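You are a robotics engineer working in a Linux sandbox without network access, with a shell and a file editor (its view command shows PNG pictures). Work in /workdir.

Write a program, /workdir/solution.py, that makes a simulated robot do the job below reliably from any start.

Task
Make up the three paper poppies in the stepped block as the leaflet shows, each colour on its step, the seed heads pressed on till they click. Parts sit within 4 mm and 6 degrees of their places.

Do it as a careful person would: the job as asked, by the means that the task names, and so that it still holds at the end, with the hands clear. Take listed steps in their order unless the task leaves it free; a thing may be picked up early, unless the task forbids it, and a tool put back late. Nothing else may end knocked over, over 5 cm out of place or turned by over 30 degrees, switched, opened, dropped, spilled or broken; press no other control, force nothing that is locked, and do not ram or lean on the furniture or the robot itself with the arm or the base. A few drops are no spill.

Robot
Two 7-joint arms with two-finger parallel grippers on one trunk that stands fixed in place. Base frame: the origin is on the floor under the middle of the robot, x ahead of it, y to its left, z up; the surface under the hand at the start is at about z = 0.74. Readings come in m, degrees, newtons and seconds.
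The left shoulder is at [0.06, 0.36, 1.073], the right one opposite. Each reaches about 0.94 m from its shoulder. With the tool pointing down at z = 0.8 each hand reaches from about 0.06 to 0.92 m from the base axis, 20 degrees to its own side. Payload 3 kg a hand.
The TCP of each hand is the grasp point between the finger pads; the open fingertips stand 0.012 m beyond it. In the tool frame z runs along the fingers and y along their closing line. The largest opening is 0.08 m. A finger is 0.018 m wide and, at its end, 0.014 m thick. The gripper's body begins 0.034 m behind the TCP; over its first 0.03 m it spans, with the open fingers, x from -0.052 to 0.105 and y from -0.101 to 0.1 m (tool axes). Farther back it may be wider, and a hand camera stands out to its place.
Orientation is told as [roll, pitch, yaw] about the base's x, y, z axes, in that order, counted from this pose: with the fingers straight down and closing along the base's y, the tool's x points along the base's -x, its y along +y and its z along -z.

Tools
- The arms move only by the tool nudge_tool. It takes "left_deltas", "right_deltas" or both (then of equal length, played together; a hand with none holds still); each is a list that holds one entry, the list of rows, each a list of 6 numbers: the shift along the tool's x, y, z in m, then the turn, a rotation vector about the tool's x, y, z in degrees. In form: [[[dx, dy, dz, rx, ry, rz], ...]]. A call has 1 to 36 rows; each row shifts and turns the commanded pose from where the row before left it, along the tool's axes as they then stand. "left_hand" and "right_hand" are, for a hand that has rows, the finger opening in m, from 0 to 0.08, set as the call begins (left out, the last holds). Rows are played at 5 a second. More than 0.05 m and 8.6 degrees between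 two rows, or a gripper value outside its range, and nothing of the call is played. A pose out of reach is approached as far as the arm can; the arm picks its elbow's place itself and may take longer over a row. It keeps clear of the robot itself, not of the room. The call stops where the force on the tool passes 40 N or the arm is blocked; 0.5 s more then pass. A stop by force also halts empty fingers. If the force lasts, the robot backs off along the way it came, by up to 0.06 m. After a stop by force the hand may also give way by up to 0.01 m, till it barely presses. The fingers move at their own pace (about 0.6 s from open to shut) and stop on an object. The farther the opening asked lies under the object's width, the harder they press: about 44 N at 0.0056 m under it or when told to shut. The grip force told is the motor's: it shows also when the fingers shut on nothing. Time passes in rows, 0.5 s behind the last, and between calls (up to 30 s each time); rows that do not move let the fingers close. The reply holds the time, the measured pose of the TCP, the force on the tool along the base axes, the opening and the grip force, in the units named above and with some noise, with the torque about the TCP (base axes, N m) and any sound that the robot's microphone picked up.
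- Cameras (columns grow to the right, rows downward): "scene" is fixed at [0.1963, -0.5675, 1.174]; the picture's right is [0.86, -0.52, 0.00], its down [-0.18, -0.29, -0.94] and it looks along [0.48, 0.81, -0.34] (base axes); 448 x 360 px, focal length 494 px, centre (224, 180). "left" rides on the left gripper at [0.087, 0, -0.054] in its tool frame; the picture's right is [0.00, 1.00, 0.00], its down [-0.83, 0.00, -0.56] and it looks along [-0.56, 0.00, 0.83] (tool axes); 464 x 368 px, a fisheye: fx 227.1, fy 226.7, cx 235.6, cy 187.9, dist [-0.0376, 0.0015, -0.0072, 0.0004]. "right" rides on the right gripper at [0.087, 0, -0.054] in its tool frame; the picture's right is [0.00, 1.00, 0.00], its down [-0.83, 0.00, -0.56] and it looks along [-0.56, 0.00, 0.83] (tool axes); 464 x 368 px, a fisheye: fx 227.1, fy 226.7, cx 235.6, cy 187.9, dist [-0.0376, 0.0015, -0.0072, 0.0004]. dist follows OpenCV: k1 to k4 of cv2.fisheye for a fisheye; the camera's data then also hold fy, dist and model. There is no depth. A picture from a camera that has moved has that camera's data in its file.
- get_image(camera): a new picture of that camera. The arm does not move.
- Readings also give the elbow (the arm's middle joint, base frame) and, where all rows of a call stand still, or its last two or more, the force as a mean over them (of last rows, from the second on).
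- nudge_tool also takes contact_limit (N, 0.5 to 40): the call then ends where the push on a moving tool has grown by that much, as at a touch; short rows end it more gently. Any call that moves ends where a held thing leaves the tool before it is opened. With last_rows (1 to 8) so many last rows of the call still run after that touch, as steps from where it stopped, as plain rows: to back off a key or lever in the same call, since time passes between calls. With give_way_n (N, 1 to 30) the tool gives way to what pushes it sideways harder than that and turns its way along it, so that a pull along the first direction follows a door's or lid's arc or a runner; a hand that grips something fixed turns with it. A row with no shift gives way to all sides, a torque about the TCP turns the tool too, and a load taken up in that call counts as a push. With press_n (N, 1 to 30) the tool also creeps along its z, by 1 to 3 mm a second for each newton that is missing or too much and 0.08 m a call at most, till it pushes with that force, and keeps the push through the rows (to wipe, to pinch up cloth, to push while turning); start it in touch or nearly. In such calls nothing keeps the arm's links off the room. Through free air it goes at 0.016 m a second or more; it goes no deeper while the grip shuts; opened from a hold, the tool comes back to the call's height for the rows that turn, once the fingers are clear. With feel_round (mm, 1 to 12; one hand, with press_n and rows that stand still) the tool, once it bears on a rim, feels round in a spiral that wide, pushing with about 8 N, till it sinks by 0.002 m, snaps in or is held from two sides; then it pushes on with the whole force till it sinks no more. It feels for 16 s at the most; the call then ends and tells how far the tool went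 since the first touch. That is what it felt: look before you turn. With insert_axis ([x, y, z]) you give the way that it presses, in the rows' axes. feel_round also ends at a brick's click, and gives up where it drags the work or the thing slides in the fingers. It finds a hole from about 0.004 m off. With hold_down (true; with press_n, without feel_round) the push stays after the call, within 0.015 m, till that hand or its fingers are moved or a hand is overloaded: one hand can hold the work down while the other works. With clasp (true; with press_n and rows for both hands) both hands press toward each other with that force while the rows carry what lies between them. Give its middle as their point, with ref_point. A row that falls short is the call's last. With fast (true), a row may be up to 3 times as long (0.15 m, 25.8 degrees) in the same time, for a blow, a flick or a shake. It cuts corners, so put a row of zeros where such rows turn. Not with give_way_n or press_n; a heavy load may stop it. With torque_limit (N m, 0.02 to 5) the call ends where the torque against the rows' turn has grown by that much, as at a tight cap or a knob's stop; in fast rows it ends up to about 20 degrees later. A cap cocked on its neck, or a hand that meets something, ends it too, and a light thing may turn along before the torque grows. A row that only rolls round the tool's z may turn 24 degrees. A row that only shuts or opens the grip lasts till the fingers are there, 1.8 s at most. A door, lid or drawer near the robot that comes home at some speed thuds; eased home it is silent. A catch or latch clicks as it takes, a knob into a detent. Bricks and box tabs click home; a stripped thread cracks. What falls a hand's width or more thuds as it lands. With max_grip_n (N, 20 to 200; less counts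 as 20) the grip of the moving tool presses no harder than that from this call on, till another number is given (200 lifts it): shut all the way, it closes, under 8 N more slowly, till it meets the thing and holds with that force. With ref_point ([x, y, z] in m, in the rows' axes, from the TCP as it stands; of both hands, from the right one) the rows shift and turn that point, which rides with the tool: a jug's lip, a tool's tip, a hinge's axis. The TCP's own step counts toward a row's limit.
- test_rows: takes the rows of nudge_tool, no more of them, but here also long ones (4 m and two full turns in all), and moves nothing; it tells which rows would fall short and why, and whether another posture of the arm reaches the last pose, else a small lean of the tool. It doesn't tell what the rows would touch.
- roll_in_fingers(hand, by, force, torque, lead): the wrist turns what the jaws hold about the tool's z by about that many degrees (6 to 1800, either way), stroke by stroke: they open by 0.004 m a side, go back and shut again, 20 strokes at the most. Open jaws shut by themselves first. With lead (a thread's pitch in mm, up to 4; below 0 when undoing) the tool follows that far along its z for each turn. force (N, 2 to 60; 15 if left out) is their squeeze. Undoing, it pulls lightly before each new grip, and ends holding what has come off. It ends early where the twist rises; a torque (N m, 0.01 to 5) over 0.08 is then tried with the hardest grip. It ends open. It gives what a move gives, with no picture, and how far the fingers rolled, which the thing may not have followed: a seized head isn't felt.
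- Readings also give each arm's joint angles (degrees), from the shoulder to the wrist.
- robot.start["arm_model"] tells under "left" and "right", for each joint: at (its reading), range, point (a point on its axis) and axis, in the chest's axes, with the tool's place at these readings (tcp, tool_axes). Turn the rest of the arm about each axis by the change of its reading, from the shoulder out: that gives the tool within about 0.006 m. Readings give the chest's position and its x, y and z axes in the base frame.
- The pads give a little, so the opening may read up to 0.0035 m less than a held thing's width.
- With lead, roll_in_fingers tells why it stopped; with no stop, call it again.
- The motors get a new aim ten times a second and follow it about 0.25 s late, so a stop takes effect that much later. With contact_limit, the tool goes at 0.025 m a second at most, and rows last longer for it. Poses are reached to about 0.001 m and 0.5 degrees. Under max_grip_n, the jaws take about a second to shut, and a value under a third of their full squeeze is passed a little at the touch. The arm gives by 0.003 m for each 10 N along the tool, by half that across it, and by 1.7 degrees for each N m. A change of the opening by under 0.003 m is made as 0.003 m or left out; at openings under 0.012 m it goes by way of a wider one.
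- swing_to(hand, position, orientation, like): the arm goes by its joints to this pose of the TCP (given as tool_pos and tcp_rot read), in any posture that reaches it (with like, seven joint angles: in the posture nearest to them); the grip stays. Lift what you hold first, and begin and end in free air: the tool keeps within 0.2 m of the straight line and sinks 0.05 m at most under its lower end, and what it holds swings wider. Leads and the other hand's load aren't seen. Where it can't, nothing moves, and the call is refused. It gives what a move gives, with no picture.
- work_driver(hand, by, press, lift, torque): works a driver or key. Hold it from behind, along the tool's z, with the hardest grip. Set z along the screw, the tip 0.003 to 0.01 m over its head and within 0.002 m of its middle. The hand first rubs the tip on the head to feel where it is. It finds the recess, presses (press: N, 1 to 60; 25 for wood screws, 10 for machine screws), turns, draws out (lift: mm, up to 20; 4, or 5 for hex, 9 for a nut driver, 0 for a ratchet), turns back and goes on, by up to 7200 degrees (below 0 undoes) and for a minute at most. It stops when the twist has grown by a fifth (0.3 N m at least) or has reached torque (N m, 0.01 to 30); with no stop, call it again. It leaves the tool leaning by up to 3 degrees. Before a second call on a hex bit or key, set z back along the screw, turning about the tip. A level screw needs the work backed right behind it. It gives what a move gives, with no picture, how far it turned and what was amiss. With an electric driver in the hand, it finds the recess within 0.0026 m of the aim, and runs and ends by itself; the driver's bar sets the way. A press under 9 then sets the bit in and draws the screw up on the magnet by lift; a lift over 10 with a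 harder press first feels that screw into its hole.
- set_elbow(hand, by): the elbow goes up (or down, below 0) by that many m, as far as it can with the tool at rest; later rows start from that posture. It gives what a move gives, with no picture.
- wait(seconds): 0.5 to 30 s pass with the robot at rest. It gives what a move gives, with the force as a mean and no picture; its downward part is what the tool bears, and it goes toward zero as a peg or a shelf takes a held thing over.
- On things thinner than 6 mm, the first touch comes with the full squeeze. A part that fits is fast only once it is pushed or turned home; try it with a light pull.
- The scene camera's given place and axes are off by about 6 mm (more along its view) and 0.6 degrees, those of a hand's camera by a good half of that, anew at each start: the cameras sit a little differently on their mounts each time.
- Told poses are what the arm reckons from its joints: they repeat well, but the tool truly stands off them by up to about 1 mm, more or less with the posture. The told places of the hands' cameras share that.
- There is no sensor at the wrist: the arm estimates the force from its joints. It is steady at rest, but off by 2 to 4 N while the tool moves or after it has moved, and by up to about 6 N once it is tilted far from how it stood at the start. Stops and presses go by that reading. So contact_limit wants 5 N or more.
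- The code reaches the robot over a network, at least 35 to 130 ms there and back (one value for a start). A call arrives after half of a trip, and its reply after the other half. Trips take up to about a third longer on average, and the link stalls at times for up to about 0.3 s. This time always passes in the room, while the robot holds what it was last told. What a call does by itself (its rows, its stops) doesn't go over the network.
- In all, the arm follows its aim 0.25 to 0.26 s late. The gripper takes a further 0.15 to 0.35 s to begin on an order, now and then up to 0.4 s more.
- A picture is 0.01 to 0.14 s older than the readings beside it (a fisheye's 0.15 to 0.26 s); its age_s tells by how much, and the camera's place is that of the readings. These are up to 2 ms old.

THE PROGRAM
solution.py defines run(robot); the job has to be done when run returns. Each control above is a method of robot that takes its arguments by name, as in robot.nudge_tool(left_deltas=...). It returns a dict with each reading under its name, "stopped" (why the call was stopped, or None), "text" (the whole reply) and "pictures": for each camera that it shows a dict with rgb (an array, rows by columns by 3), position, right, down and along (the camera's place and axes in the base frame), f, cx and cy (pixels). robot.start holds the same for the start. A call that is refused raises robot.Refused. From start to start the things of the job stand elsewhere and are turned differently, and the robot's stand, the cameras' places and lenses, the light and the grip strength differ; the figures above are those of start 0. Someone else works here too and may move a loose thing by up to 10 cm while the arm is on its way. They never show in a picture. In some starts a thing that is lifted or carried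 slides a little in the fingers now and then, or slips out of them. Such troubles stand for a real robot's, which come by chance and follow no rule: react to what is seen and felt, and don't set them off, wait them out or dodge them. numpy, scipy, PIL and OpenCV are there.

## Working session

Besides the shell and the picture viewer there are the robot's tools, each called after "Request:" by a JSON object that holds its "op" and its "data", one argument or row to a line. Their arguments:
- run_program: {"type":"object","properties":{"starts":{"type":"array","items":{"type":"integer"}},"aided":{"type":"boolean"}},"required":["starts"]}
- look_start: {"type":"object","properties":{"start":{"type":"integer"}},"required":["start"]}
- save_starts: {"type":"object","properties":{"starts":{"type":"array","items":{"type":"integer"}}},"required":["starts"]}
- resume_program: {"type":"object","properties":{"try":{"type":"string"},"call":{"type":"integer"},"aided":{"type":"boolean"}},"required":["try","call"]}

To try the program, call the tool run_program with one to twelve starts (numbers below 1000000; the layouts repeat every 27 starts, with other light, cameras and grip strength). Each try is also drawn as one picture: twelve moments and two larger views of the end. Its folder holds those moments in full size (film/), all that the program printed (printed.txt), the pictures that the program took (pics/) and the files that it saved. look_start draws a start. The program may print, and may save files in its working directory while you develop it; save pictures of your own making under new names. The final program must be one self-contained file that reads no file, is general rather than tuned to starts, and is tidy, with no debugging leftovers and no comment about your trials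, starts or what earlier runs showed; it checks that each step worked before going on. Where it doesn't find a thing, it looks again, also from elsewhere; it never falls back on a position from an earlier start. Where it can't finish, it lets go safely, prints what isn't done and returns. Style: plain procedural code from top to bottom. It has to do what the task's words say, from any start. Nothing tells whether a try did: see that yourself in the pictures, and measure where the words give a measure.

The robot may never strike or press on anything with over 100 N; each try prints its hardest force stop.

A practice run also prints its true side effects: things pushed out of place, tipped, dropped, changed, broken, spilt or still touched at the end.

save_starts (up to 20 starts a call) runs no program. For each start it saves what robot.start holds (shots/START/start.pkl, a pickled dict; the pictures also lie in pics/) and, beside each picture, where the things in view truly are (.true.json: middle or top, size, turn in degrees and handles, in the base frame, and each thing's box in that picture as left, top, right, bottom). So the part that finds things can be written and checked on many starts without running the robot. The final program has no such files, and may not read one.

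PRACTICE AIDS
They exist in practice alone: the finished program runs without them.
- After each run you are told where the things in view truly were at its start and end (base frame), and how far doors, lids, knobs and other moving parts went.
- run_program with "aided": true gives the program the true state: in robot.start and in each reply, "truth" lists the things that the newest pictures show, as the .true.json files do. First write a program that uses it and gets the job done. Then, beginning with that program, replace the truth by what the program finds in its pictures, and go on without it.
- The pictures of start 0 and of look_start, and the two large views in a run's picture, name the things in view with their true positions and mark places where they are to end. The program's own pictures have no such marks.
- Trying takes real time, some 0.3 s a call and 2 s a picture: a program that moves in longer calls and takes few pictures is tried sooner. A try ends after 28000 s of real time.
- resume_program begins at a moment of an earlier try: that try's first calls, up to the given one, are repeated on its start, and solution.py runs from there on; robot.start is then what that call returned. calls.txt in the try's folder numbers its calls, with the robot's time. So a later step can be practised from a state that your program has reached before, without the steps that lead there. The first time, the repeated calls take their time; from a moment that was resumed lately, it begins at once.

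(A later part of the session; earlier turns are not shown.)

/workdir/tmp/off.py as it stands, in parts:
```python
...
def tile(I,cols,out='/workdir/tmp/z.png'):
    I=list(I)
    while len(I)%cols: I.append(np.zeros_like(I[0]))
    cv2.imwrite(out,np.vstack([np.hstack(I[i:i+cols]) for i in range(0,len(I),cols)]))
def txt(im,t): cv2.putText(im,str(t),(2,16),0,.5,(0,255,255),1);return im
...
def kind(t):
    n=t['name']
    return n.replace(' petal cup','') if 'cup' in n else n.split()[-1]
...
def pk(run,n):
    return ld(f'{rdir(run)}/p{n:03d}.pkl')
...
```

View /workdir/tmp/z.png

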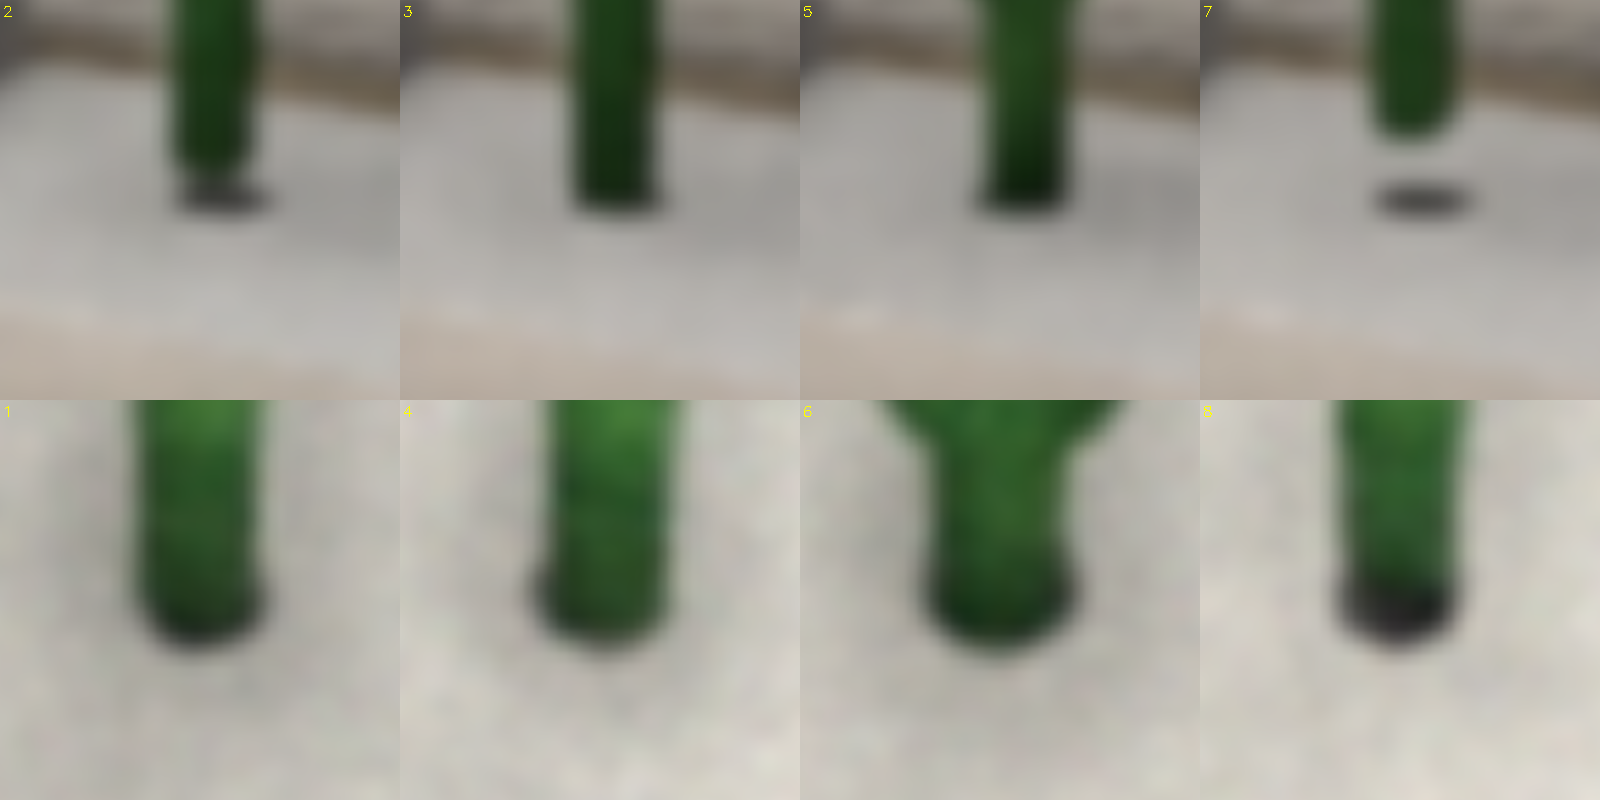

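```bash
cd /workdir
grep -B14 -A3 'at 115 N' runs/020_start11/log.txt | head -24 | cut -c1-200; echo; grep -B22 -A12 'held thing left' runs/020_start14/log.txt | head -44 | cut -c1-170; echo; grep -B28 -m1 'TROUBLE' runs/020_start13/log.txt | cut -c1-170
```

```text
  pic 85 left
    t=505 l n=14 move [ 420.5  500.9 1050.7] [0.1, 0.1, 0.1] F [0.3, -1.1, -0.1] op 0.0218  
    t=509 r n=14 move [ 389.2  -99.4 1049.7] [0.1, 0.3, 90.2] F [0.4, -1.1, -1.5] op 0.0799  
  pic 86 right
    t=511 r n=8 move [ 569.9   50.  1049.9] [0.2, -0.1, 90.1] F [-0.7, -1.1, -0.8] op 0.0799  
  pic 87 right
    t=513 r n=7 move [ 750.   -69.5 1050.5] [0.1, -0.2, 90.1] F [1.0, -0.8, 0.4] op 0.0799  
  pic 88 right
    t=514 r n=4 move [ 709.3  -99.8 1050. ] [-0.3, 0.0, 90.0] F [1.4, -0.9, -0.8] op 0.0799  
  pic 89 right
SURVEYED 13 of 14 [array([ 2. ,  5.7, -2.2]), array([-1.2, -1.2, -0.4])]
TAKE small orange at [789.6 370.7 739.7] build=False [(-2.7, 'l', 30, 0), (-3.2, 'l', 45, 0), (-3.2, 'l', -150, 12)]
    t=529 r n=14 move [ 420.1 -500.4 1050.1] [0.1, -0.1, -0.1] F [1.0, -0.3, -1.1] op 0.0799  
    t=534 l n=11 move [ 789.7  370.  1030.6] [0.0, 0.1, 29.9] F [0.8, -1.4, 1.3] op 0.0722  
    t=535 l n=6 move [791.8 370.3 969.5] [1.7, -1.1, 30.1] F [-0.6, -1.0, 5.0] op 0.0722 stopped in row 3 (left hand): the force on the tool passed its limit at 115 N (the readings are from after the 
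TROUBLE the left hand did not get there: stopped in row 3 (left hand): the force on the tool passed its limit at 115 N (the readings are from after the stop); the commanded pose is now the measured on
    t=537 l n=6 recover [ 791.4  371.2 1029.1] [1.2, -1.1, 30.1] F [0.0, 0.0, 0.3] op 0.0722  ['stops so far: 1, the hardest at 115 N']
    t=538 r n=2 recover [ 420.4 -500.1 1050.2] [0.1, 0.0, 0.0] F [0.5, -0.8, -1.5] op 0.0799  ['stops so far: 1, the hardest at 115 N']
SURVEY
    t=541 l n=11 move [ 420.9  300.7 1049.6] [-0.3, -0.1, 0.1] F [2.1, 0.6, 1.1] op 0.0722  ['stops so far: 1, the hardest at 115 N']
  pic 90 left
    t=544 l n=8 move [ 420.2  551.4 1048.3] [-0.4, -0.1, 0.0] F [-0.6, 0.4, 0.3] op 0.0722  ['stops so far: 1, the hardest at 115 N']
  pic 91 left
    t=548 l n=10 move [ 739.6  549.3 1048.8] [-0.3, -0.1, 0.1] F [0.4, 0.1, 0.7] op 0.0722  ['stops so far: 1, the hardest at 115 N']

  mouth m0.61 [661.8 184.6 905.5] off nominal [-0.8 -0.2  0. ]
    t=489 l n=2 move [661.7 184.7 950. ] [0.1, -0.7, -71.7] F [0.6, -0.2, 0.3] op 0.0353  
    t=490 l n=3 move [661.8 184.8 939.1] [0.1, -0.7, -71.7] F [0.8, 0.0, 0.2] op 0.0353  
    t=492 l n=9 feel_to [662.5 185.1 912.1] [0.1, -0.7, -71.7] F [1.9, 0.1, 1.5] op 0.0353 stopped in row 9 (left hand): the force on the tool changed by as much as was a
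  feel short [0.9 0.2 1.2]
    t=495 l n=7 set_fingers [662.6 185.1 912.3] [0.1, -0.7, -71.7] F [1.9, 0.0, 1.1] op 0.0256  
    t=496 l n=6 move [662.6 185.1 956.9] [0.1, -0.7, -71.7] F [0.3, -0.5, 0.0] op 0.0256  
  pic 77 left
  seated? large orange est-true [-0.4  0.8 -1. ] tilt 0.0/0 yaw 96/-87.0
  seated m0.94
TAKE small pink at [531.6 -48.9 739.5] build=True [(4.0, 'l', -90, 0), (4.0, 'l', -105, 0), (3.9, 'l', -120, 0)]
    t=499 l n=9 move [ 530.8  -49.3 1029.2] [0.0, 0.1, -89.9] F [0.2, -0.2, -0.3] op 0.0716  
    t=502 l n=6 move [531.3 -49.  808.6] [0.0, 0.1, -89.9] F [0.6, 0.1, 1.6] op 0.0716  
  pic 78 left
  close small pink v1 m0.95 moved [1.8 2.2 0.2] est-true [-0.6  1.3  0.2] tilt 0.0/0 yaw -30/-34.0
    t=503 l n=2 move [533.7 -46.5 802.9] [0.0, 0.1, -89.9] F [-0.6, 0.1, 0.7] op 0.0716  
    t=506 l n=10 feel_to [533.3 -46.7 768.3] [0.0, 0.1, -89.9] F [1.3, -0.2, 1.5] op 0.0716  
  feel short [-0.1  0.  -0.4]
  pic 79 left
  close small pink v2 m0.92 moved [ 0.  -0.3 -0. ] est-true [-0.6  1.   0.2] tilt 0.0/0 yaw -30/-34.0
    t=507 l n=2 move [533.4 -46.7 768.5] [0.0, 0.1, -89.9] F [1.3, 0.0, 1.5] op 0.0716  
    t=510 l n=7 set_fingers [533.7 -47.2 768.6] [0.0, 0.1, -89.9] F [1.3, 0.1, 1.2] op 0.0497  
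    t=511 l n=6 move [534.1 -48.3 804.1] [0.1, 0.0, -90.0] F [-0.9, 1.5, 0.8] op 0.0371 stopped in row 5 (left hand): the held thing left the tool; the commanded pose is 
TROUBLE the left hand did not get there: stopped in row 5 (left hand): the held thing left the tool; the commanded pose is now the measured one match 0.9154518950437318
    t=515 l n=17 recover [ 533.   -47.6 1029.7] [0.3, -0.1, -89.9] F [-0.2, -0.8, 0.1] op 0.0  
    t=516 r n=2 recover [ 418.9 -499.5 1050.5] [0.2, 0.1, -0.1] F [0.3, 2.5, -0.3] op 0.0443  
TROUBLE the small pink is not in the hand match 0.9154518950437318
SURVEY
    t=519 l n=14 move [ 419.3  300.5 1050.4] [0.1, -0.1, 0.1] F [0.6, 0.2, 0.5] op 0.0  
  pic 80 left
    t=522 l n=8 move [ 419.9  550.  1050.7] [0.1, -0.1, 0.0] F [1.0, -0.6, 0.6] op 0.0  
  pic 81 left
    t=524 l n=10 move [ 740.7  549.5 1049.8] [0.1, 0.1, 0.0] F [1.2, 0.5, 0.5] op 0.0  
  pic 82 left
    t=530 l n=25 move [ 790.1  419.4 1050. ] [-0.1, 0.0, 179.8] F [0.1, 0.6, 0.8] op 0.0  
  pic 83 left

    t=446 l n=14 feel_to [659.2 287.7 865.6] [0.0, 0.3, -119.3] F [-0.1, 0.4, 1.7] op 0.0164  
  feel short [-0.   0.2  0.4]
  pic 71 left
  hold collar m0.81 at [ 0.3  0.1 18.5] change [0.  0.1 0.1] 0.1deg est-true [ 0.5 -0.   0.1] tilt 0.0/0 yaw -143/-142.0
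    t=449 l n=7 set_fingers [659.3 287.7 865.6] [0.0, 0.3, -119.3] F [-0.1, 0.4, 1.7] op 0.0285  
    t=450 l n=6 move [659.  287.4 910.5] [0.0, 0.3, -119.3] F [1.7, 0.3, 0.3] op 0.0285  
  pic 72 left
  seated? collar est-true [-1.5  0.2 -1.2] tilt 0.0/0 yaw -142/-142.0
  seated m0.69
TAKE collar at [533.  162.8 739.8] build=True [(3.0, 'l', -28, 0), (2.9, 'l', -13, 0), (2.9, 'l', 2, 0)]
    t=455 l n=16 move [ 533.4  163.1 1029.6] [0.1, 0.0, -28.2] F [1.3, 1.9, -0.2] op 0.0343  
    t=457 l n=7 move [533.  162.8 798.5] [0.1, 0.0, -28.3] F [1.5, 1.3, 0.3] op 0.0343  
  pic 73 left
  close collar v1 m0.94 moved [0.5 0.5 0.4] est-true [-0.5  0.3  0.1] tilt 0.0/0 yaw -13/167.0
    t=458 l n=2 move [533.8 163.1 793.6] [0.1, 0.0, -28.3] F [1.3, -0.4, 0.4] op 0.0343  
    t=460 l n=10 feel_to [534.1 163.1 759. ] [0.1, 0.0, -28.3] F [1.3, 0.8, 0.2] op 0.0343  
  feel short [ 0.6 -0.2 -0.1]
  pic 74 left
  close collar v2 m0.89 moved [-0.1  0.1 -0.1] est-true [-0.5  0.5  0.1] tilt 0.0/0 yaw -13/167.0
    t=461 l n=2 move [534.1 163.2 759.1] [0.1, 0.0, -27.8] F [-0.3, 1.6, 0.4] op 0.0343  
    t=464 l n=7 set_fingers [534.1 163.2 759.1] [0.1, 0.0, -27.8] F [-0.3, 1.6, 0.3] op 0.0164  
    t=466 l n=6 move [533.9 163.2 799.4] [0.1, 0.0, -27.8] F [1.0, 1.0, 0.2] op 0.016  
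PUT collar 0 call 206
    t=469 l n=13 move [ 634.1  373.7 1029.2] [-0.3, -0.1, -68.8] F [1.3, 0.0, 0.4] op 0.016  
    t=470 l n=3 move [634.1 372.9 950.1] [0.0, -0.2, -68.7] F [0.5, 1.5, 0.7] op 0.016  
  pic 75 left
    t=472 l n=3 move [680.5 391.1 950.2] [0.1, -0.2, -68.7] F [2.2, 0.9, 1.6] op 0.016  
  pic 76 left
TROUBLE the collar does not sit in the hand as it should match 0.15151515151515152
```

```bash
cd /workdir/tmp; python3 - <<'E'
from off import *
I=[]
for r,n in (((20,13),74),((20,13),75),((20,13),88),((20,14),79),((20,14),80),((20,14),94),((20,2),87),((20,2),88),((20,2),101)):
    d=pk(r,n);i=d['pic']['rgb'][::-1,::-1,::-1]
    I.append(txt(np.ascontiguousarray(np.clip(i*(150/np.percentile(i,80)),0,255).astype(np.uint8)),f"{r} {n} {d['why'][-3]}"))
    print(r,n,d['state'][d['hand']+'_opening'],[(kind(t),t['centre'],t['tilt']) for t in d['truth'] if t['centre'][2]>.77 and kind(t)not in('stem','block')])
tile(I,3)
E
```

```text
(20, 13) 74 0.0343 [('collar', [0.661, 0.194, 0.807], 0), ('collar', [0.66, 0.288, 0.819], 0)]
(20, 13) 75 0.016 [('collar', [0.661, 0.194, 0.807], 0), ('collar', [0.66, 0.288, 0.819], 0), ('collar', [0.634, 0.373, 0.934], 1)]
(20, 13) 88 0.016 [('collar', [0.661, 0.194, 0.807], 0), ('collar', [0.66, 0.288, 0.819], 0), ('collar', [0.634, 0.371, 0.933], 1)]
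(20, 14) 79 0.0716 [('collar', [0.663, 0.184, 0.831], 0), ('large orange', [0.663, 0.184, 0.896], 0), ('collar', [0.642, 0.372, 0.807], 0), ('large yellow', [0.652, 0.278, 0.884], 0), ('collar', [0.652, 0.278, 0.819], 0), ('large pink', [0.642, 0.372, 0.872], 0)]
(20, 14) 80 0.0 [('collar', [0.663, 0.184, 0.831], 0), ('large orange', [0.663, 0.184, 0.896], 0), ('collar', [0.642, 0.372, 0.807], 0), ('large yellow', [0.652, 0.278, 0.884], 0), ('collar', [0.652, 0.278, 0.819], 0), ('large pink', [0.642, 0.372, 0.872], 0)]
(20, 14) 94 0.0493 [('collar', [0.663, 0.184, 0.831], 0), ('large orange', [0.663, 0.184, 0.896], 0), ('collar', [0.642, 0.372, 0.807], 0), ('large yellow', [0.652, 0.278, 0.884], 0), ('collar', [0.652, 0.278, 0.819], 0), ('large pink', [0.642, 0.372, 0.872], 0), ('small pink', [0.185, 0.838, 0.924], 0)]
(20, 2) 87 0.0371 [('collar', [0.629, 0.166, 0.807], 0), ('collar', [0.642, 0.259, 0.819], 0), ('large yellow', [0.215, 0.703, 0.935], 0), ('collar', [0.655, 0.352, 0.831], 0), ('large pink', [0.629, 0.166, 0.872], 0)]
(20, 2) 88 0.0371 [('collar', [0.629, 0.166, 0.807], 0), ('collar', [0.642, 0.259, 0.819], 0), ('large yellow', [0.196, 0.751, 0.935], 0), ('collar', [0.655, 0.352, 0.831], 0), ('large pink', [0.629, 0.166, 0.872], 0)]
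(20, 2) 101 0.0374 [('collar', [0.629, 0.166, 0.807], 0), ('collar', [0.642, 0.259, 0.819], 0), ('large yellow', [0.197, 0.749, 0.935], 0), ('collar', [0.655, 0.352, 0.831], 0), ('large pink', [0.629, 0.166, 0.872], 0)]
```

View /workdir/tmp/z.png

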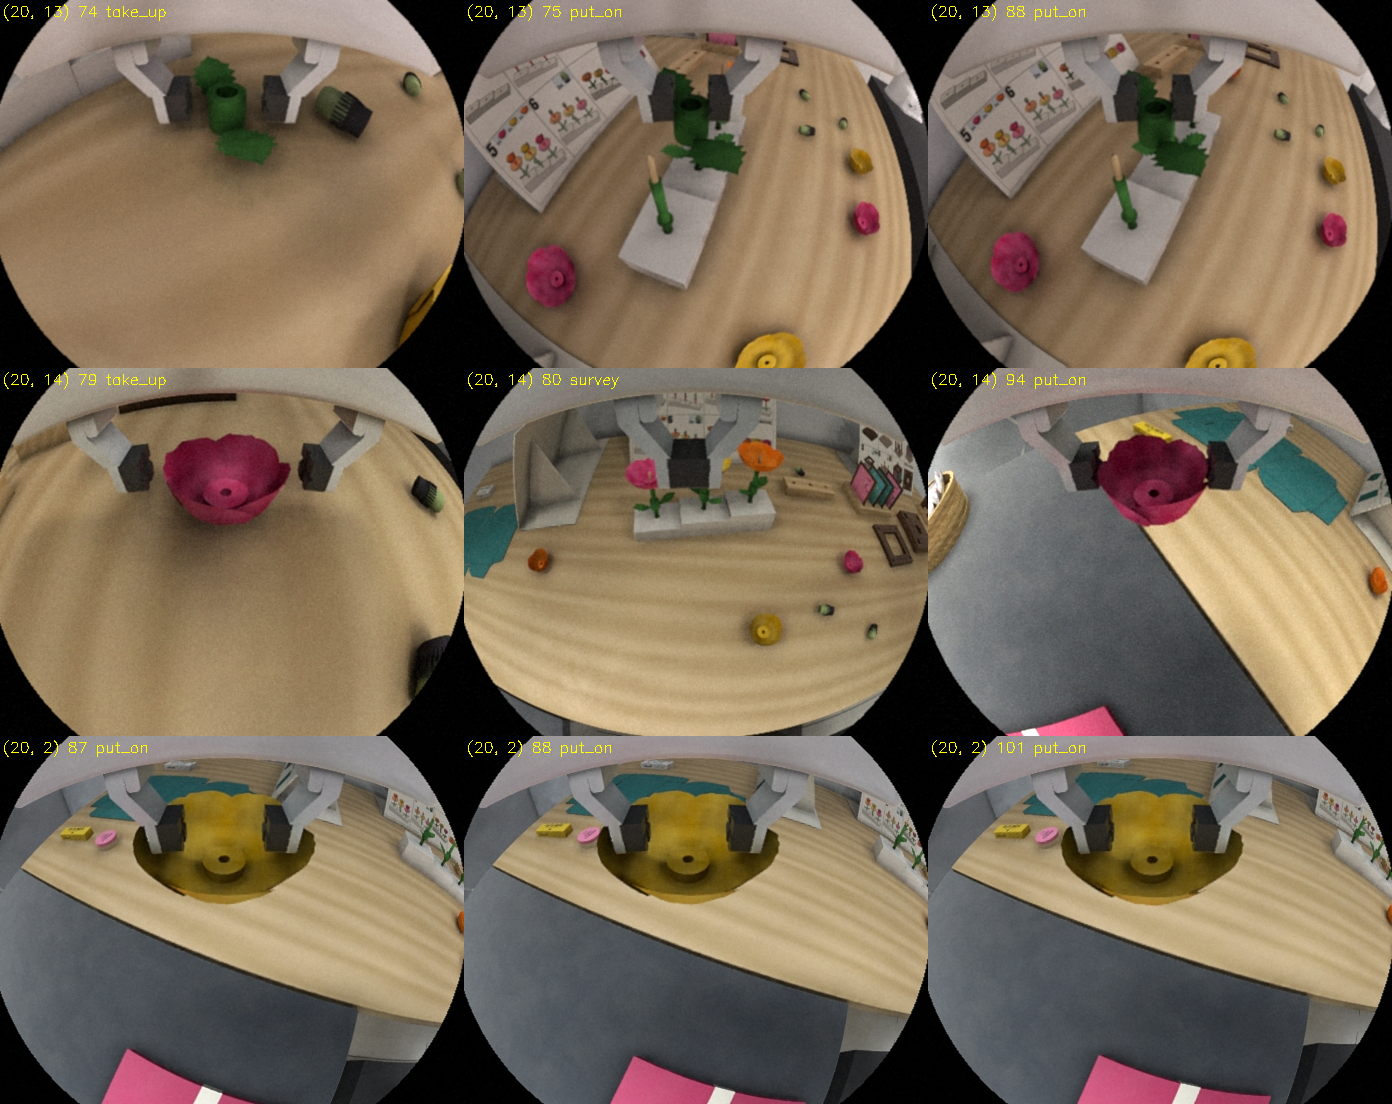

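```bash
cd /workdir && cat mk.sh && wc -l dev/*.py && cat dev/p1.py dev/p2.py
```

```text
#!/bin/sh
cd /workdir
cat dev/p[1-9].py > solution.py
[ "$1" = final ] || cat dev/dbg.py >> solution.py
python3 -m py_compile solution.py && rm -rf __pycache__ && wc -l solution.py
   37 dev/cam.py
   65 dev/dbg.py
   32 dev/e1.py
   11 dev/e10.py
   25 dev/e11.py
   18 dev/e12.py
   38 dev/e2.py
   26 dev/e3.py
   68 dev/e4.py
   44 dev/e5.py
    9 dev/e6.py
   12 dev/e7.py
   32 dev/e8.py
    9 dev/e9.py
   57 dev/lib0.py
  114 dev/p1.py
  232 dev/p2.py
  146 dev/p3.py
  218 dev/p4.py
  407 dev/p5.py
 1600 total
"""Makes up three paper poppies in the stepped block.

Things are found with the hand cameras, by fitting their outlines to the pictures.
Poses are 4 x 4 matrices; a part's own z runs up its axis from its foot.
"""
import cv2
import numpy as np
from scipy.spatial.transform import Rotation

MM = 0.001
TABLE = 0.74
UP = np.array([0.0, 0.0, 1.0])


# ---------------------------------------------------------------- geometry

def frame(position=(0, 0, 0), rotation=np.eye(3)):
    pose = np.eye(4)
    pose[:3, :3], pose[:3, 3] = rotation, position
    return pose


def turn(axes, degrees):
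    return Rotation.from_euler(axes, degrees, degrees=True).as_matrix()


def carry(pose, points):
    return np.asarray(points, float) @ pose[:3, :3].T + pose[:3, 3]


def shifted(pose, by):
    return frame(pose[:3, 3] + by, pose[:3, :3])


def unit(vectors):
    return vectors / (np.linalg.norm(vectors, axis=-1, keepdims=True) + 1e-12)


def heading(vector):
    return np.degrees(np.arctan2(vector[1], vector[0]))


def angle(a, b):
    return np.degrees(np.arccos(np.clip(unit(a) @ unit(b), -1, 1)))


def apart(a, b):
    """Level distance between two poses."""
    return np.linalg.norm(a[:2, 3] - b[:2, 3])


def tool_axes(yaw, pitch=0):
    """Fingers down at pitch 0; a positive pitch raises the camera's side."""
    return turn('xyz', [0, pitch, yaw]) @ np.diag([-1.0, 1.0, -1.0])


# ---------------------------------------------------------------- shapes: lists of (convex piece, colour)

def lathe(*profile):
    """Points of a turned body, from (radius, height) pairs in mm."""
    a = np.radians(np.arange(0, 360, 15))
    return np.vstack([np.c_[r * np.cos(a), r * np.sin(a), np.full(len(a), z)] for r, z in profile]) * MM


def box(xs, ys, zs):
    return np.array([(x, y, z) for x in xs for y in ys for z in zs], float) * MM


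def cup_shape(colour, petals, rim, top, belly):
    along = np.linspace(-1, 1, 9)
    a, radius = np.pi / petals * along, rim - 0.06 * rim * along ** 2 + 0.3 * along
    edge = np.c_[radius * np.cos(a), radius * np.sin(a), top - 3.9 * along ** 2 - along] * MM
    petal = np.vstack([edge, lathe((11, 0), *belly)])
    return [(petal @ turn('z', 360 / petals * k), colour) for k in range(petals)] + [(lathe((2.6, 8)), 'hole')]


def pad_shape(opening):
    half = opening / MM / 2
    pad = np.vstack([box((-9, 9), (half + 0.8, half + 9.3), (-4.8,)), box((-9, 9), (half, half + 9.4), (10.1,)),
                     box((-6.5, 6.5), (half,), (1.5, 6))])
    return [(pad, 'dark'), (pad * [1, -1, 1], 'dark')]


def finger_pieces(opening):
    half = opening / MM / 2
    bend = box((-9, 9), (half + 8, half + 15), (-5,))
    knee = box((-10, 10), (half + 20, half + 28), (-18,))
    tip = np.vstack([box((-9, 9), (half, half + 14), (11,)), box((-9, 9), (half, half + 15), (-5,))])
    finger = [tip, np.vstack([bend, knee]), np.vstack([knee, box((-13, 13), (half + 14, half + 32), (-34,))])]
    return finger + [piece * [1, -1, 1] for piece in finger]


CAMERA = frame((0.0867, 0, -0.0536), turn('y', -34.22) @ turn('z', 90))
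PALM = [box((-20, 20), (y, y + 20), (-34, -45)) for y in range(-100, 100, 20)]
COLOURS = ('orange', 'yellow', 'pink')
STEP_TOPS = (54, 42, 30)
HOLES = np.array([(94 * (k - 1), 0, top) for k, top in enumerate(STEP_TOPS)]) * MM
LEAF = np.array([(x, side * y, z) for side in (1, -1) for x, y, z in
                 ((8, 3.4, 4.2), (26, 11.4, 13.4), (32, 10.4, 15.9), (38, 5.8, 18.4), (42.8, 0, 19.8))]) * MM
SHAPES = {
    'block': [(box((-141, 94 * k - 47), (-35.8, 35.8), (0, top)), 'grey') for k, top in enumerate(STEP_TOPS)]
             + [(lathe((4.7, 0)) + hole, 'hole') for hole in HOLES],
    'rack': [(box((-82, 82), (-24, 24), (0, 26)), None)],
    'stem': [(lathe((4.3, 0), (4.3, 112)), 'green'), (lathe((4.3, 43.5), (7.5, 48), (7.5, 50)), 'green'),
             (lathe((2.5, 112), (2.5, 137)), None)],
    'collar': [(lathe((9, 0), (9, 19.8)), 'green'), (LEAF, 'green'), (LEAF * [-1, 1, 1], 'green'),
               (lathe((4.8, 19.8)), 'hole')],
    'head': [(lathe((8.5, 0.2), (10, 9), (10.6, 18.4)), 'dark'),
             (lathe((8.8, 18.4), (8.7, 22), (8.3, 27), (7.6, 30.6)), 'pale')],
    **{'large ' + colour: cup_shape(colour, 5, 41.3, 29, ((24, 7), (34, 16))) for colour in COLOURS},
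    **{'small ' + colour: cup_shape(colour, 4, 28.3, 27, ((21, 7), (24.5, 16))) for colour in COLOURS},
}


# ---------------------------------------------------------------- pictures

def project(view, points):
    """Pixels of world points in a fisheye view."""
    x, y, z = np.moveaxis((points - view['pose'][:3, 3]) @ view['pose'][:3, :3], -1, 0)
    r = np.hypot(x, y) + 1e-9
    t = np.minimum(np.arctan2(r, z), 1.4)
    scale = t * np.polyval([*view['dist'][::-1], 1], t * t) / r
    return np.stack([view['cx'] + view['f'] * x * scale, view['cy'] + view['fy'] * y * scale], -1)


def sample(image, pixels, nearest=False):
    pixels = pixels.astype(np.float32)
    return cv2.remap(image, pixels[..., 0], pixels[..., 1], cv2.INTER_NEAREST if nearest else cv2.INTER_LINEAR)


def chroma(rgb):
    r, g, b = np.moveaxis(rgb / rgb.sum(-1, keepdims=True), -1, 0)
    return (r - g) / 2 ** 0.5, (r + g - 2 * b) / 6 ** 0.5


def colour_masks(rgb):
    """Masks by colour, of a picture that is scaled to make the table white."""
    x, y = chroma(rgb + 0.01)
    strength, hue = np.hypot(x, y), np.degrees(np.arctan2(y, x))
    light = rgb.mean(-1)
    masks = {
        'green': (strength > 0.075) & ((hue > 135) | (hue < -165)),
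        'orange': (strength > 0.17) & (hue > 40) & (hue < 71),
        'yellow': (strength > 0.11) & (hue >= 71) & (hue < 105),
        'pink': (strength > 0.11) & (hue > -40) & (hue < 10),
        'pale': (x < -0.027) & (x > -0.1) & (abs(y) < 0.045),
        'table': (abs(x) < 0.03) & (abs(y) < 0.045) & (light > 0.5),
    }
    around = [cv2.morphologyEx(light, cv2.MORPH_CLOSE, np.ones((n, n), np.uint8)) for n in (21, 51)]
    masks['hole'] = light < 0.75 * around[0]
    masks['dark'] = (light < 0.6 * around[1]) & (strength < 0.2) & ~masks['green'] & ((y < -0.03) | (light < 0.3))
    masks['grey'] = (y < -0.045) & (abs(x + 0.02) < 0.05) & ~masks['dark']
    masks['table'] = cv2.erode((masks['table'] & ~masks['hole']).astype(np.uint8), np.ones((5, 5), np.uint8))
    return {name: mask.astype(np.uint8) for name, mask in masks.items()}


def make_view(picture, pose, wood):
    """A picture made ready for fitting; pose is the camera's, wood the table's colour in that camera."""
    view = {key: picture[key] for key in ('f', 'fy', 'cx', 'cy', 'dist')}
    view['pose'] = pose
    rgb = cv2.GaussianBlur(picture['rgb'].astype(np.float32), (0, 0), 0.8)
    rows, columns = np.indices(rgb.shape[:2])
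    view['open'] = ((np.hypot(columns - view['cx'], rows - view['cy']) < view['f'] * 0.97)
                    & (rows > 1) & (rows < rgb.shape[0] - 2)).astype(np.uint8)
    on_table = (np.hypot(*chroma(rgb / wood + 0.01)) < 0.04) & (view['open'] > 0)
    view['rgb'] = rgb / np.median(rgb[on_table], 0) if on_table.sum() > 5000 else rgb / wood
    view.update(colour_masks(view['rgb']))
    return view


def hide(view, pieces, pose):
    """The view without what these convex pieces cover."""
    mask = view['open'].copy()
    for piece in pieces:
        hull = cv2.convexHull(project(view, carry(pose, piece)).round().astype(np.int32))
        cv2.fillConvexPoly(mask, hull, 0)
        cv2.polylines(mask, [hull], True, 0, 5)
    return {**view, 'open': mask}


def hide_things(view, things):
    for thing in things:
        view = hide(view, [points for points, _ in SHAPES[thing['kind']]], thing['pose'])
    return view


def outline(shape, pose, view):
    """Points on a thing's outline as the camera sees it, their outward normals and their colours."""
    eye = view['pose'][:3, 3]
    pieces = [(carry(pose, points), colour) for points, colour in shape]
    axis = unit(np.vstack([points for points, _ in pieces]).mean(0) - eye)
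    across = unit(np.cross(axis, view['pose'][:3, 1]))
    basis = np.array([across, np.cross(axis, across)]).T

    def flat(points):
        return view['f'] * ((points - eye) @ basis) / np.maximum((points - eye) @ axis, 0.01)[:, None]

    hulls = []
    for points, _ in pieces:
        ring = points[cv2.convexHull(flat(points).astype(np.float32), returnPoints=False)[:, 0]]
        hulls.append((ring, unit(np.cross(np.roll(ring, -1, 0) - ring, ring - eye))))
    found = []
    for k, (ring, normals) in enumerate(hulls):
        ring = np.vstack([ring, ring[:1]])
        run = np.r_[0, np.cumsum(np.linalg.norm(np.diff(flat(ring), axis=0), axis=1))]
        at = np.linspace(0, run[-1], int(np.clip(run[-1] / 2, 12, 200)), endpoint=False)
        points = np.stack([np.interp(at, run, ring[:, i]) for i in range(3)], 1)
        free = np.full(len(at), pieces[k][1] is not None)
        for j, (_, sides) in enumerate(hulls):
            if j != k and 'hole' not in (pieces[j][1], pieces[k][1]):
                free &= (unit(points - eye) @ sides.T).max(1) > (1e-4 if j < k else -1e-4)
        found.append((points[free], normals[np.searchsorted(run, at[free], 'right') - 1],
                      np.full(free.sum(), pieces[k][1], object)))
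    return [np.concatenate(column) for column in zip(*found)]


def edges(shape, pose, view, reach):
    """How many pixels outward the picture's edge lies from each visible outline point (nan: none in reach)."""
    points, normals, colours = outline(shape, pose, view)
    seen = sample(view['open'], project(view, points[None]), True)[0] > 0 if len(points) else []
    points, normals, colours = points[seen], normals[seen], colours[seen]
    pixel = np.linalg.norm(points - view['pose'][:3, 3], axis=1) / view['f']
    if not len(points):
        return points, normals, pixel, np.zeros(0)
    steps = np.arange(-reach - 2.25, reach + 2.5, 0.5)
    lines = project(view, points[:, None] + (normals * pixel[:, None])[:, None] * steps[:, None])
    inside = np.zeros(lines.shape[:2], bool)
    for colour in set(colours):
        inside[colours == colour] = sample(view[colour], lines[colours == colour], True)
    middles = steps[:-1] + 0.25
    leaves = inside[:, :-1] & ~inside[:, 1:] & (abs(middles) <= reach) & (sample(view['open'], lines, True)[:, 1:] > 0)
    offset = middles[np.where(leaves, abs(middles), 99).argmin(1)]
    sharpness = (np.diff(sample(view['rgb'], lines), axis=1) ** 2).sum(-1) ** 2 + 1e-12
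    for _ in range(3):
        weight = sharpness * np.exp(-0.5 * ((middles - offset[:, None]) / 1.3) ** 2)
        offset = weight @ middles / weight.sum(1)
    return points, normals / pixel[:, None], pixel, np.where(leaves.any(1), offset, np.nan)


def fit(shape, guess, views, shift, twist, about=None, reach=8):
    """Moves a guessed pose till the thing's outline lies on the pictures' edges.

    shift (mm) and twist (degrees) tell how unsure the guess is, along the axes and round the origin of `about`.
    Returns the pose and the share of the visible outline that matches.
    """
    about = frame(guess[:3, 3]) if about is None else about
    doubt = np.r_[np.ones(3) * shift * MM, np.radians(np.ones(3) * twist)] + 1e-7
    change, pose = np.zeros(6), guess
    for span in (reach, reach, reach, reach / 2, reach / 2, 3, 3, 2.5, 2.5):
        points, normals, _, offset = map(np.concatenate, zip(*(edges(shape, pose, view, max(span, 2.5))
                                                               for view in views)))
        good = np.isfinite(offset)
        slope = np.hstack([normals @ about[:3, :3],
                           np.cross(points - about[:3, 3], normals) @ about[:3, :3]])[good] * doubt
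        step = np.zeros(6)
        for _ in range(3):
            weight = 1 / (1 + ((offset[good] - slope @ step) / max(span / 3, 0.8)) ** 2) ** 2
            step = np.linalg.solve((slope.T * weight) @ slope + np.eye(6), (slope.T * weight) @ offset[good] - change)
        change += step
        motion = change * doubt
        pose = about @ frame(motion[:3], Rotation.from_rotvec(motion[3:]).as_matrix()) @ np.linalg.inv(about) @ guess
    return pose, (abs(offset[good]) < 1.5).sum() / max(len(offset), 15)


def best_fit(shape, guesses, views, shift, twist, **options):
    return max((fit(shape, guess, views, shift, twist, **options) for guess in guesses), key=lambda found: found[1])


def camera_mount(pictures, wood):
    """Where a hand's camera truly sits on the tool, from where the open finger pads show."""
    views = [make_view(picture, CAMERA, wood) for picture in pictures]
    about = frame(CAMERA[:3, 3])
    guesses = [frame(CAMERA[:3, :3] @ [x, y, 0]) for x in (-0.004, 0.004) for y in (-0.004, 0.004)]
    pads, _ = best_fit(pad_shape(0.08), guesses, views[:2], 4, 0.1, about=about, reach=16)
    pads, match = fit(pad_shape(0.08), pads, views, 4, 0.1, about=about, reach=4)
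    return np.linalg.inv(pads) @ CAMERA, match


# ---------------------------------------------------------------- finding things

CELL = 0.003
GRID = np.stack(np.meshgrid(np.arange(0.2, 1.1, CELL), np.arange(-0.5, 0.9, CELL), indexing='ij'), -1)


def from_above(views, colour, height):
    """For each cell of a level plane: the share of the views, nearer ones first, that show the colour there."""
    points = np.dstack([GRID, np.full(GRID.shape[:2], TABLE + height)])
    total, weights = 0, 1e-6
    for view in views:
        pixels = project(view, points)
        weight = sample(view['open'], pixels, True) / ((points - view['pose'][:3, 3]) ** 2).sum(-1) ** 2
        total, weights = total + weight * sample(view[colour], pixels, True), weights + weight
    return total / weights


def patches(mask, least, most):
    """Middle and long direction of each patch of the grid whose area in square cm lies in this range."""
    count, labels, stats, _ = cv2.connectedComponentsWithStats(mask.astype(np.uint8))
    for k in range(1, count):
        if least <= stats[k, cv2.CC_STAT_AREA] * (100 * CELL) ** 2 <= most:
            cells = GRID[labels == k]
            yield cells.mean(0), heading(np.linalg.svd(cells - cells.mean(0), full_matrices=False)[2][0])


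def nearest_views(views, pose, count=3):
    showing = [view for view in views if sample(view['open'], project(view, pose[None, None, :3, 3]), True).any()]
    return sorted(showing, key=lambda view: np.linalg.norm(view['pose'][:3, 3] - pose[:3, 3]))[:count]


def middle(kind, pose):
    return carry(pose, [0, 0, 0.0155 if kind == 'head' else 0])


def fit_resting(kind, guess, views, reach=8):
    """Fits a thing that rests on the table: it can only be shifted along it and turned."""
    return fit(SHAPES[kind], guess, views, np.array([6, 6, 0.3]), np.array([0, 0, 25]),
               about=frame(middle(kind, guess)), reach=reach)


def resting_guesses(kind, place, direction):
    if kind == 'head':
        return [frame([*place, TABLE + 0.009], turn('yz', [90, direction + yaw])) @ frame([0, 0, -0.0155])
                for yaw in range(0, 360, 60)]
    yaws = {'block': (0, 180), 'collar': (0,)}.get(kind, (0, 24, 48))
    return [frame([*place, TABLE], turn('z', direction + yaw)) for yaw in yaws]


def detect(kind, views):
    """All things of a kind that these views show at rest, as (pose, match), the best match first."""
    if kind == 'stem':
        upright = np.mean([from_above(views, 'green', z) for z in np.arange(0.035, 0.116, 0.016)], 0)
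        found = [fit(SHAPES[kind], frame([*place, TABLE + 0.006]), nearest_views(views, frame([*place, TABLE + 0.07])),
                     np.array([4, 4, 0.5]), 0.3, reach=5) for place, _ in patches(upright > 0.55, 0.05, 6)]
    else:
        colour, height, least, most = {
            'block': ('grey', 0.03, 120, 420), 'collar': ('green', 0.012, 3, 40), 'head': ('pale', 0.012, 0.5, 9),
            'large': (kind[6:], 0.02, 25, 110), 'small': (kind[6:], 0.018, 8, 45)}[kind.split()[0]]
        found = []
        for place, direction in patches(from_above(views, colour, height) > 0.5, least, most):
            near = nearest_views(views, frame([*place, TABLE + height]))
            if near:
                tries = [fit_resting(kind, guess, near) for guess in resting_guesses(kind, place, direction)]
                found.append(fit_resting(kind, max(tries, key=lambda tried: tried[1])[0], near))
    return sorted(found, key=lambda thing: -thing[1])
```

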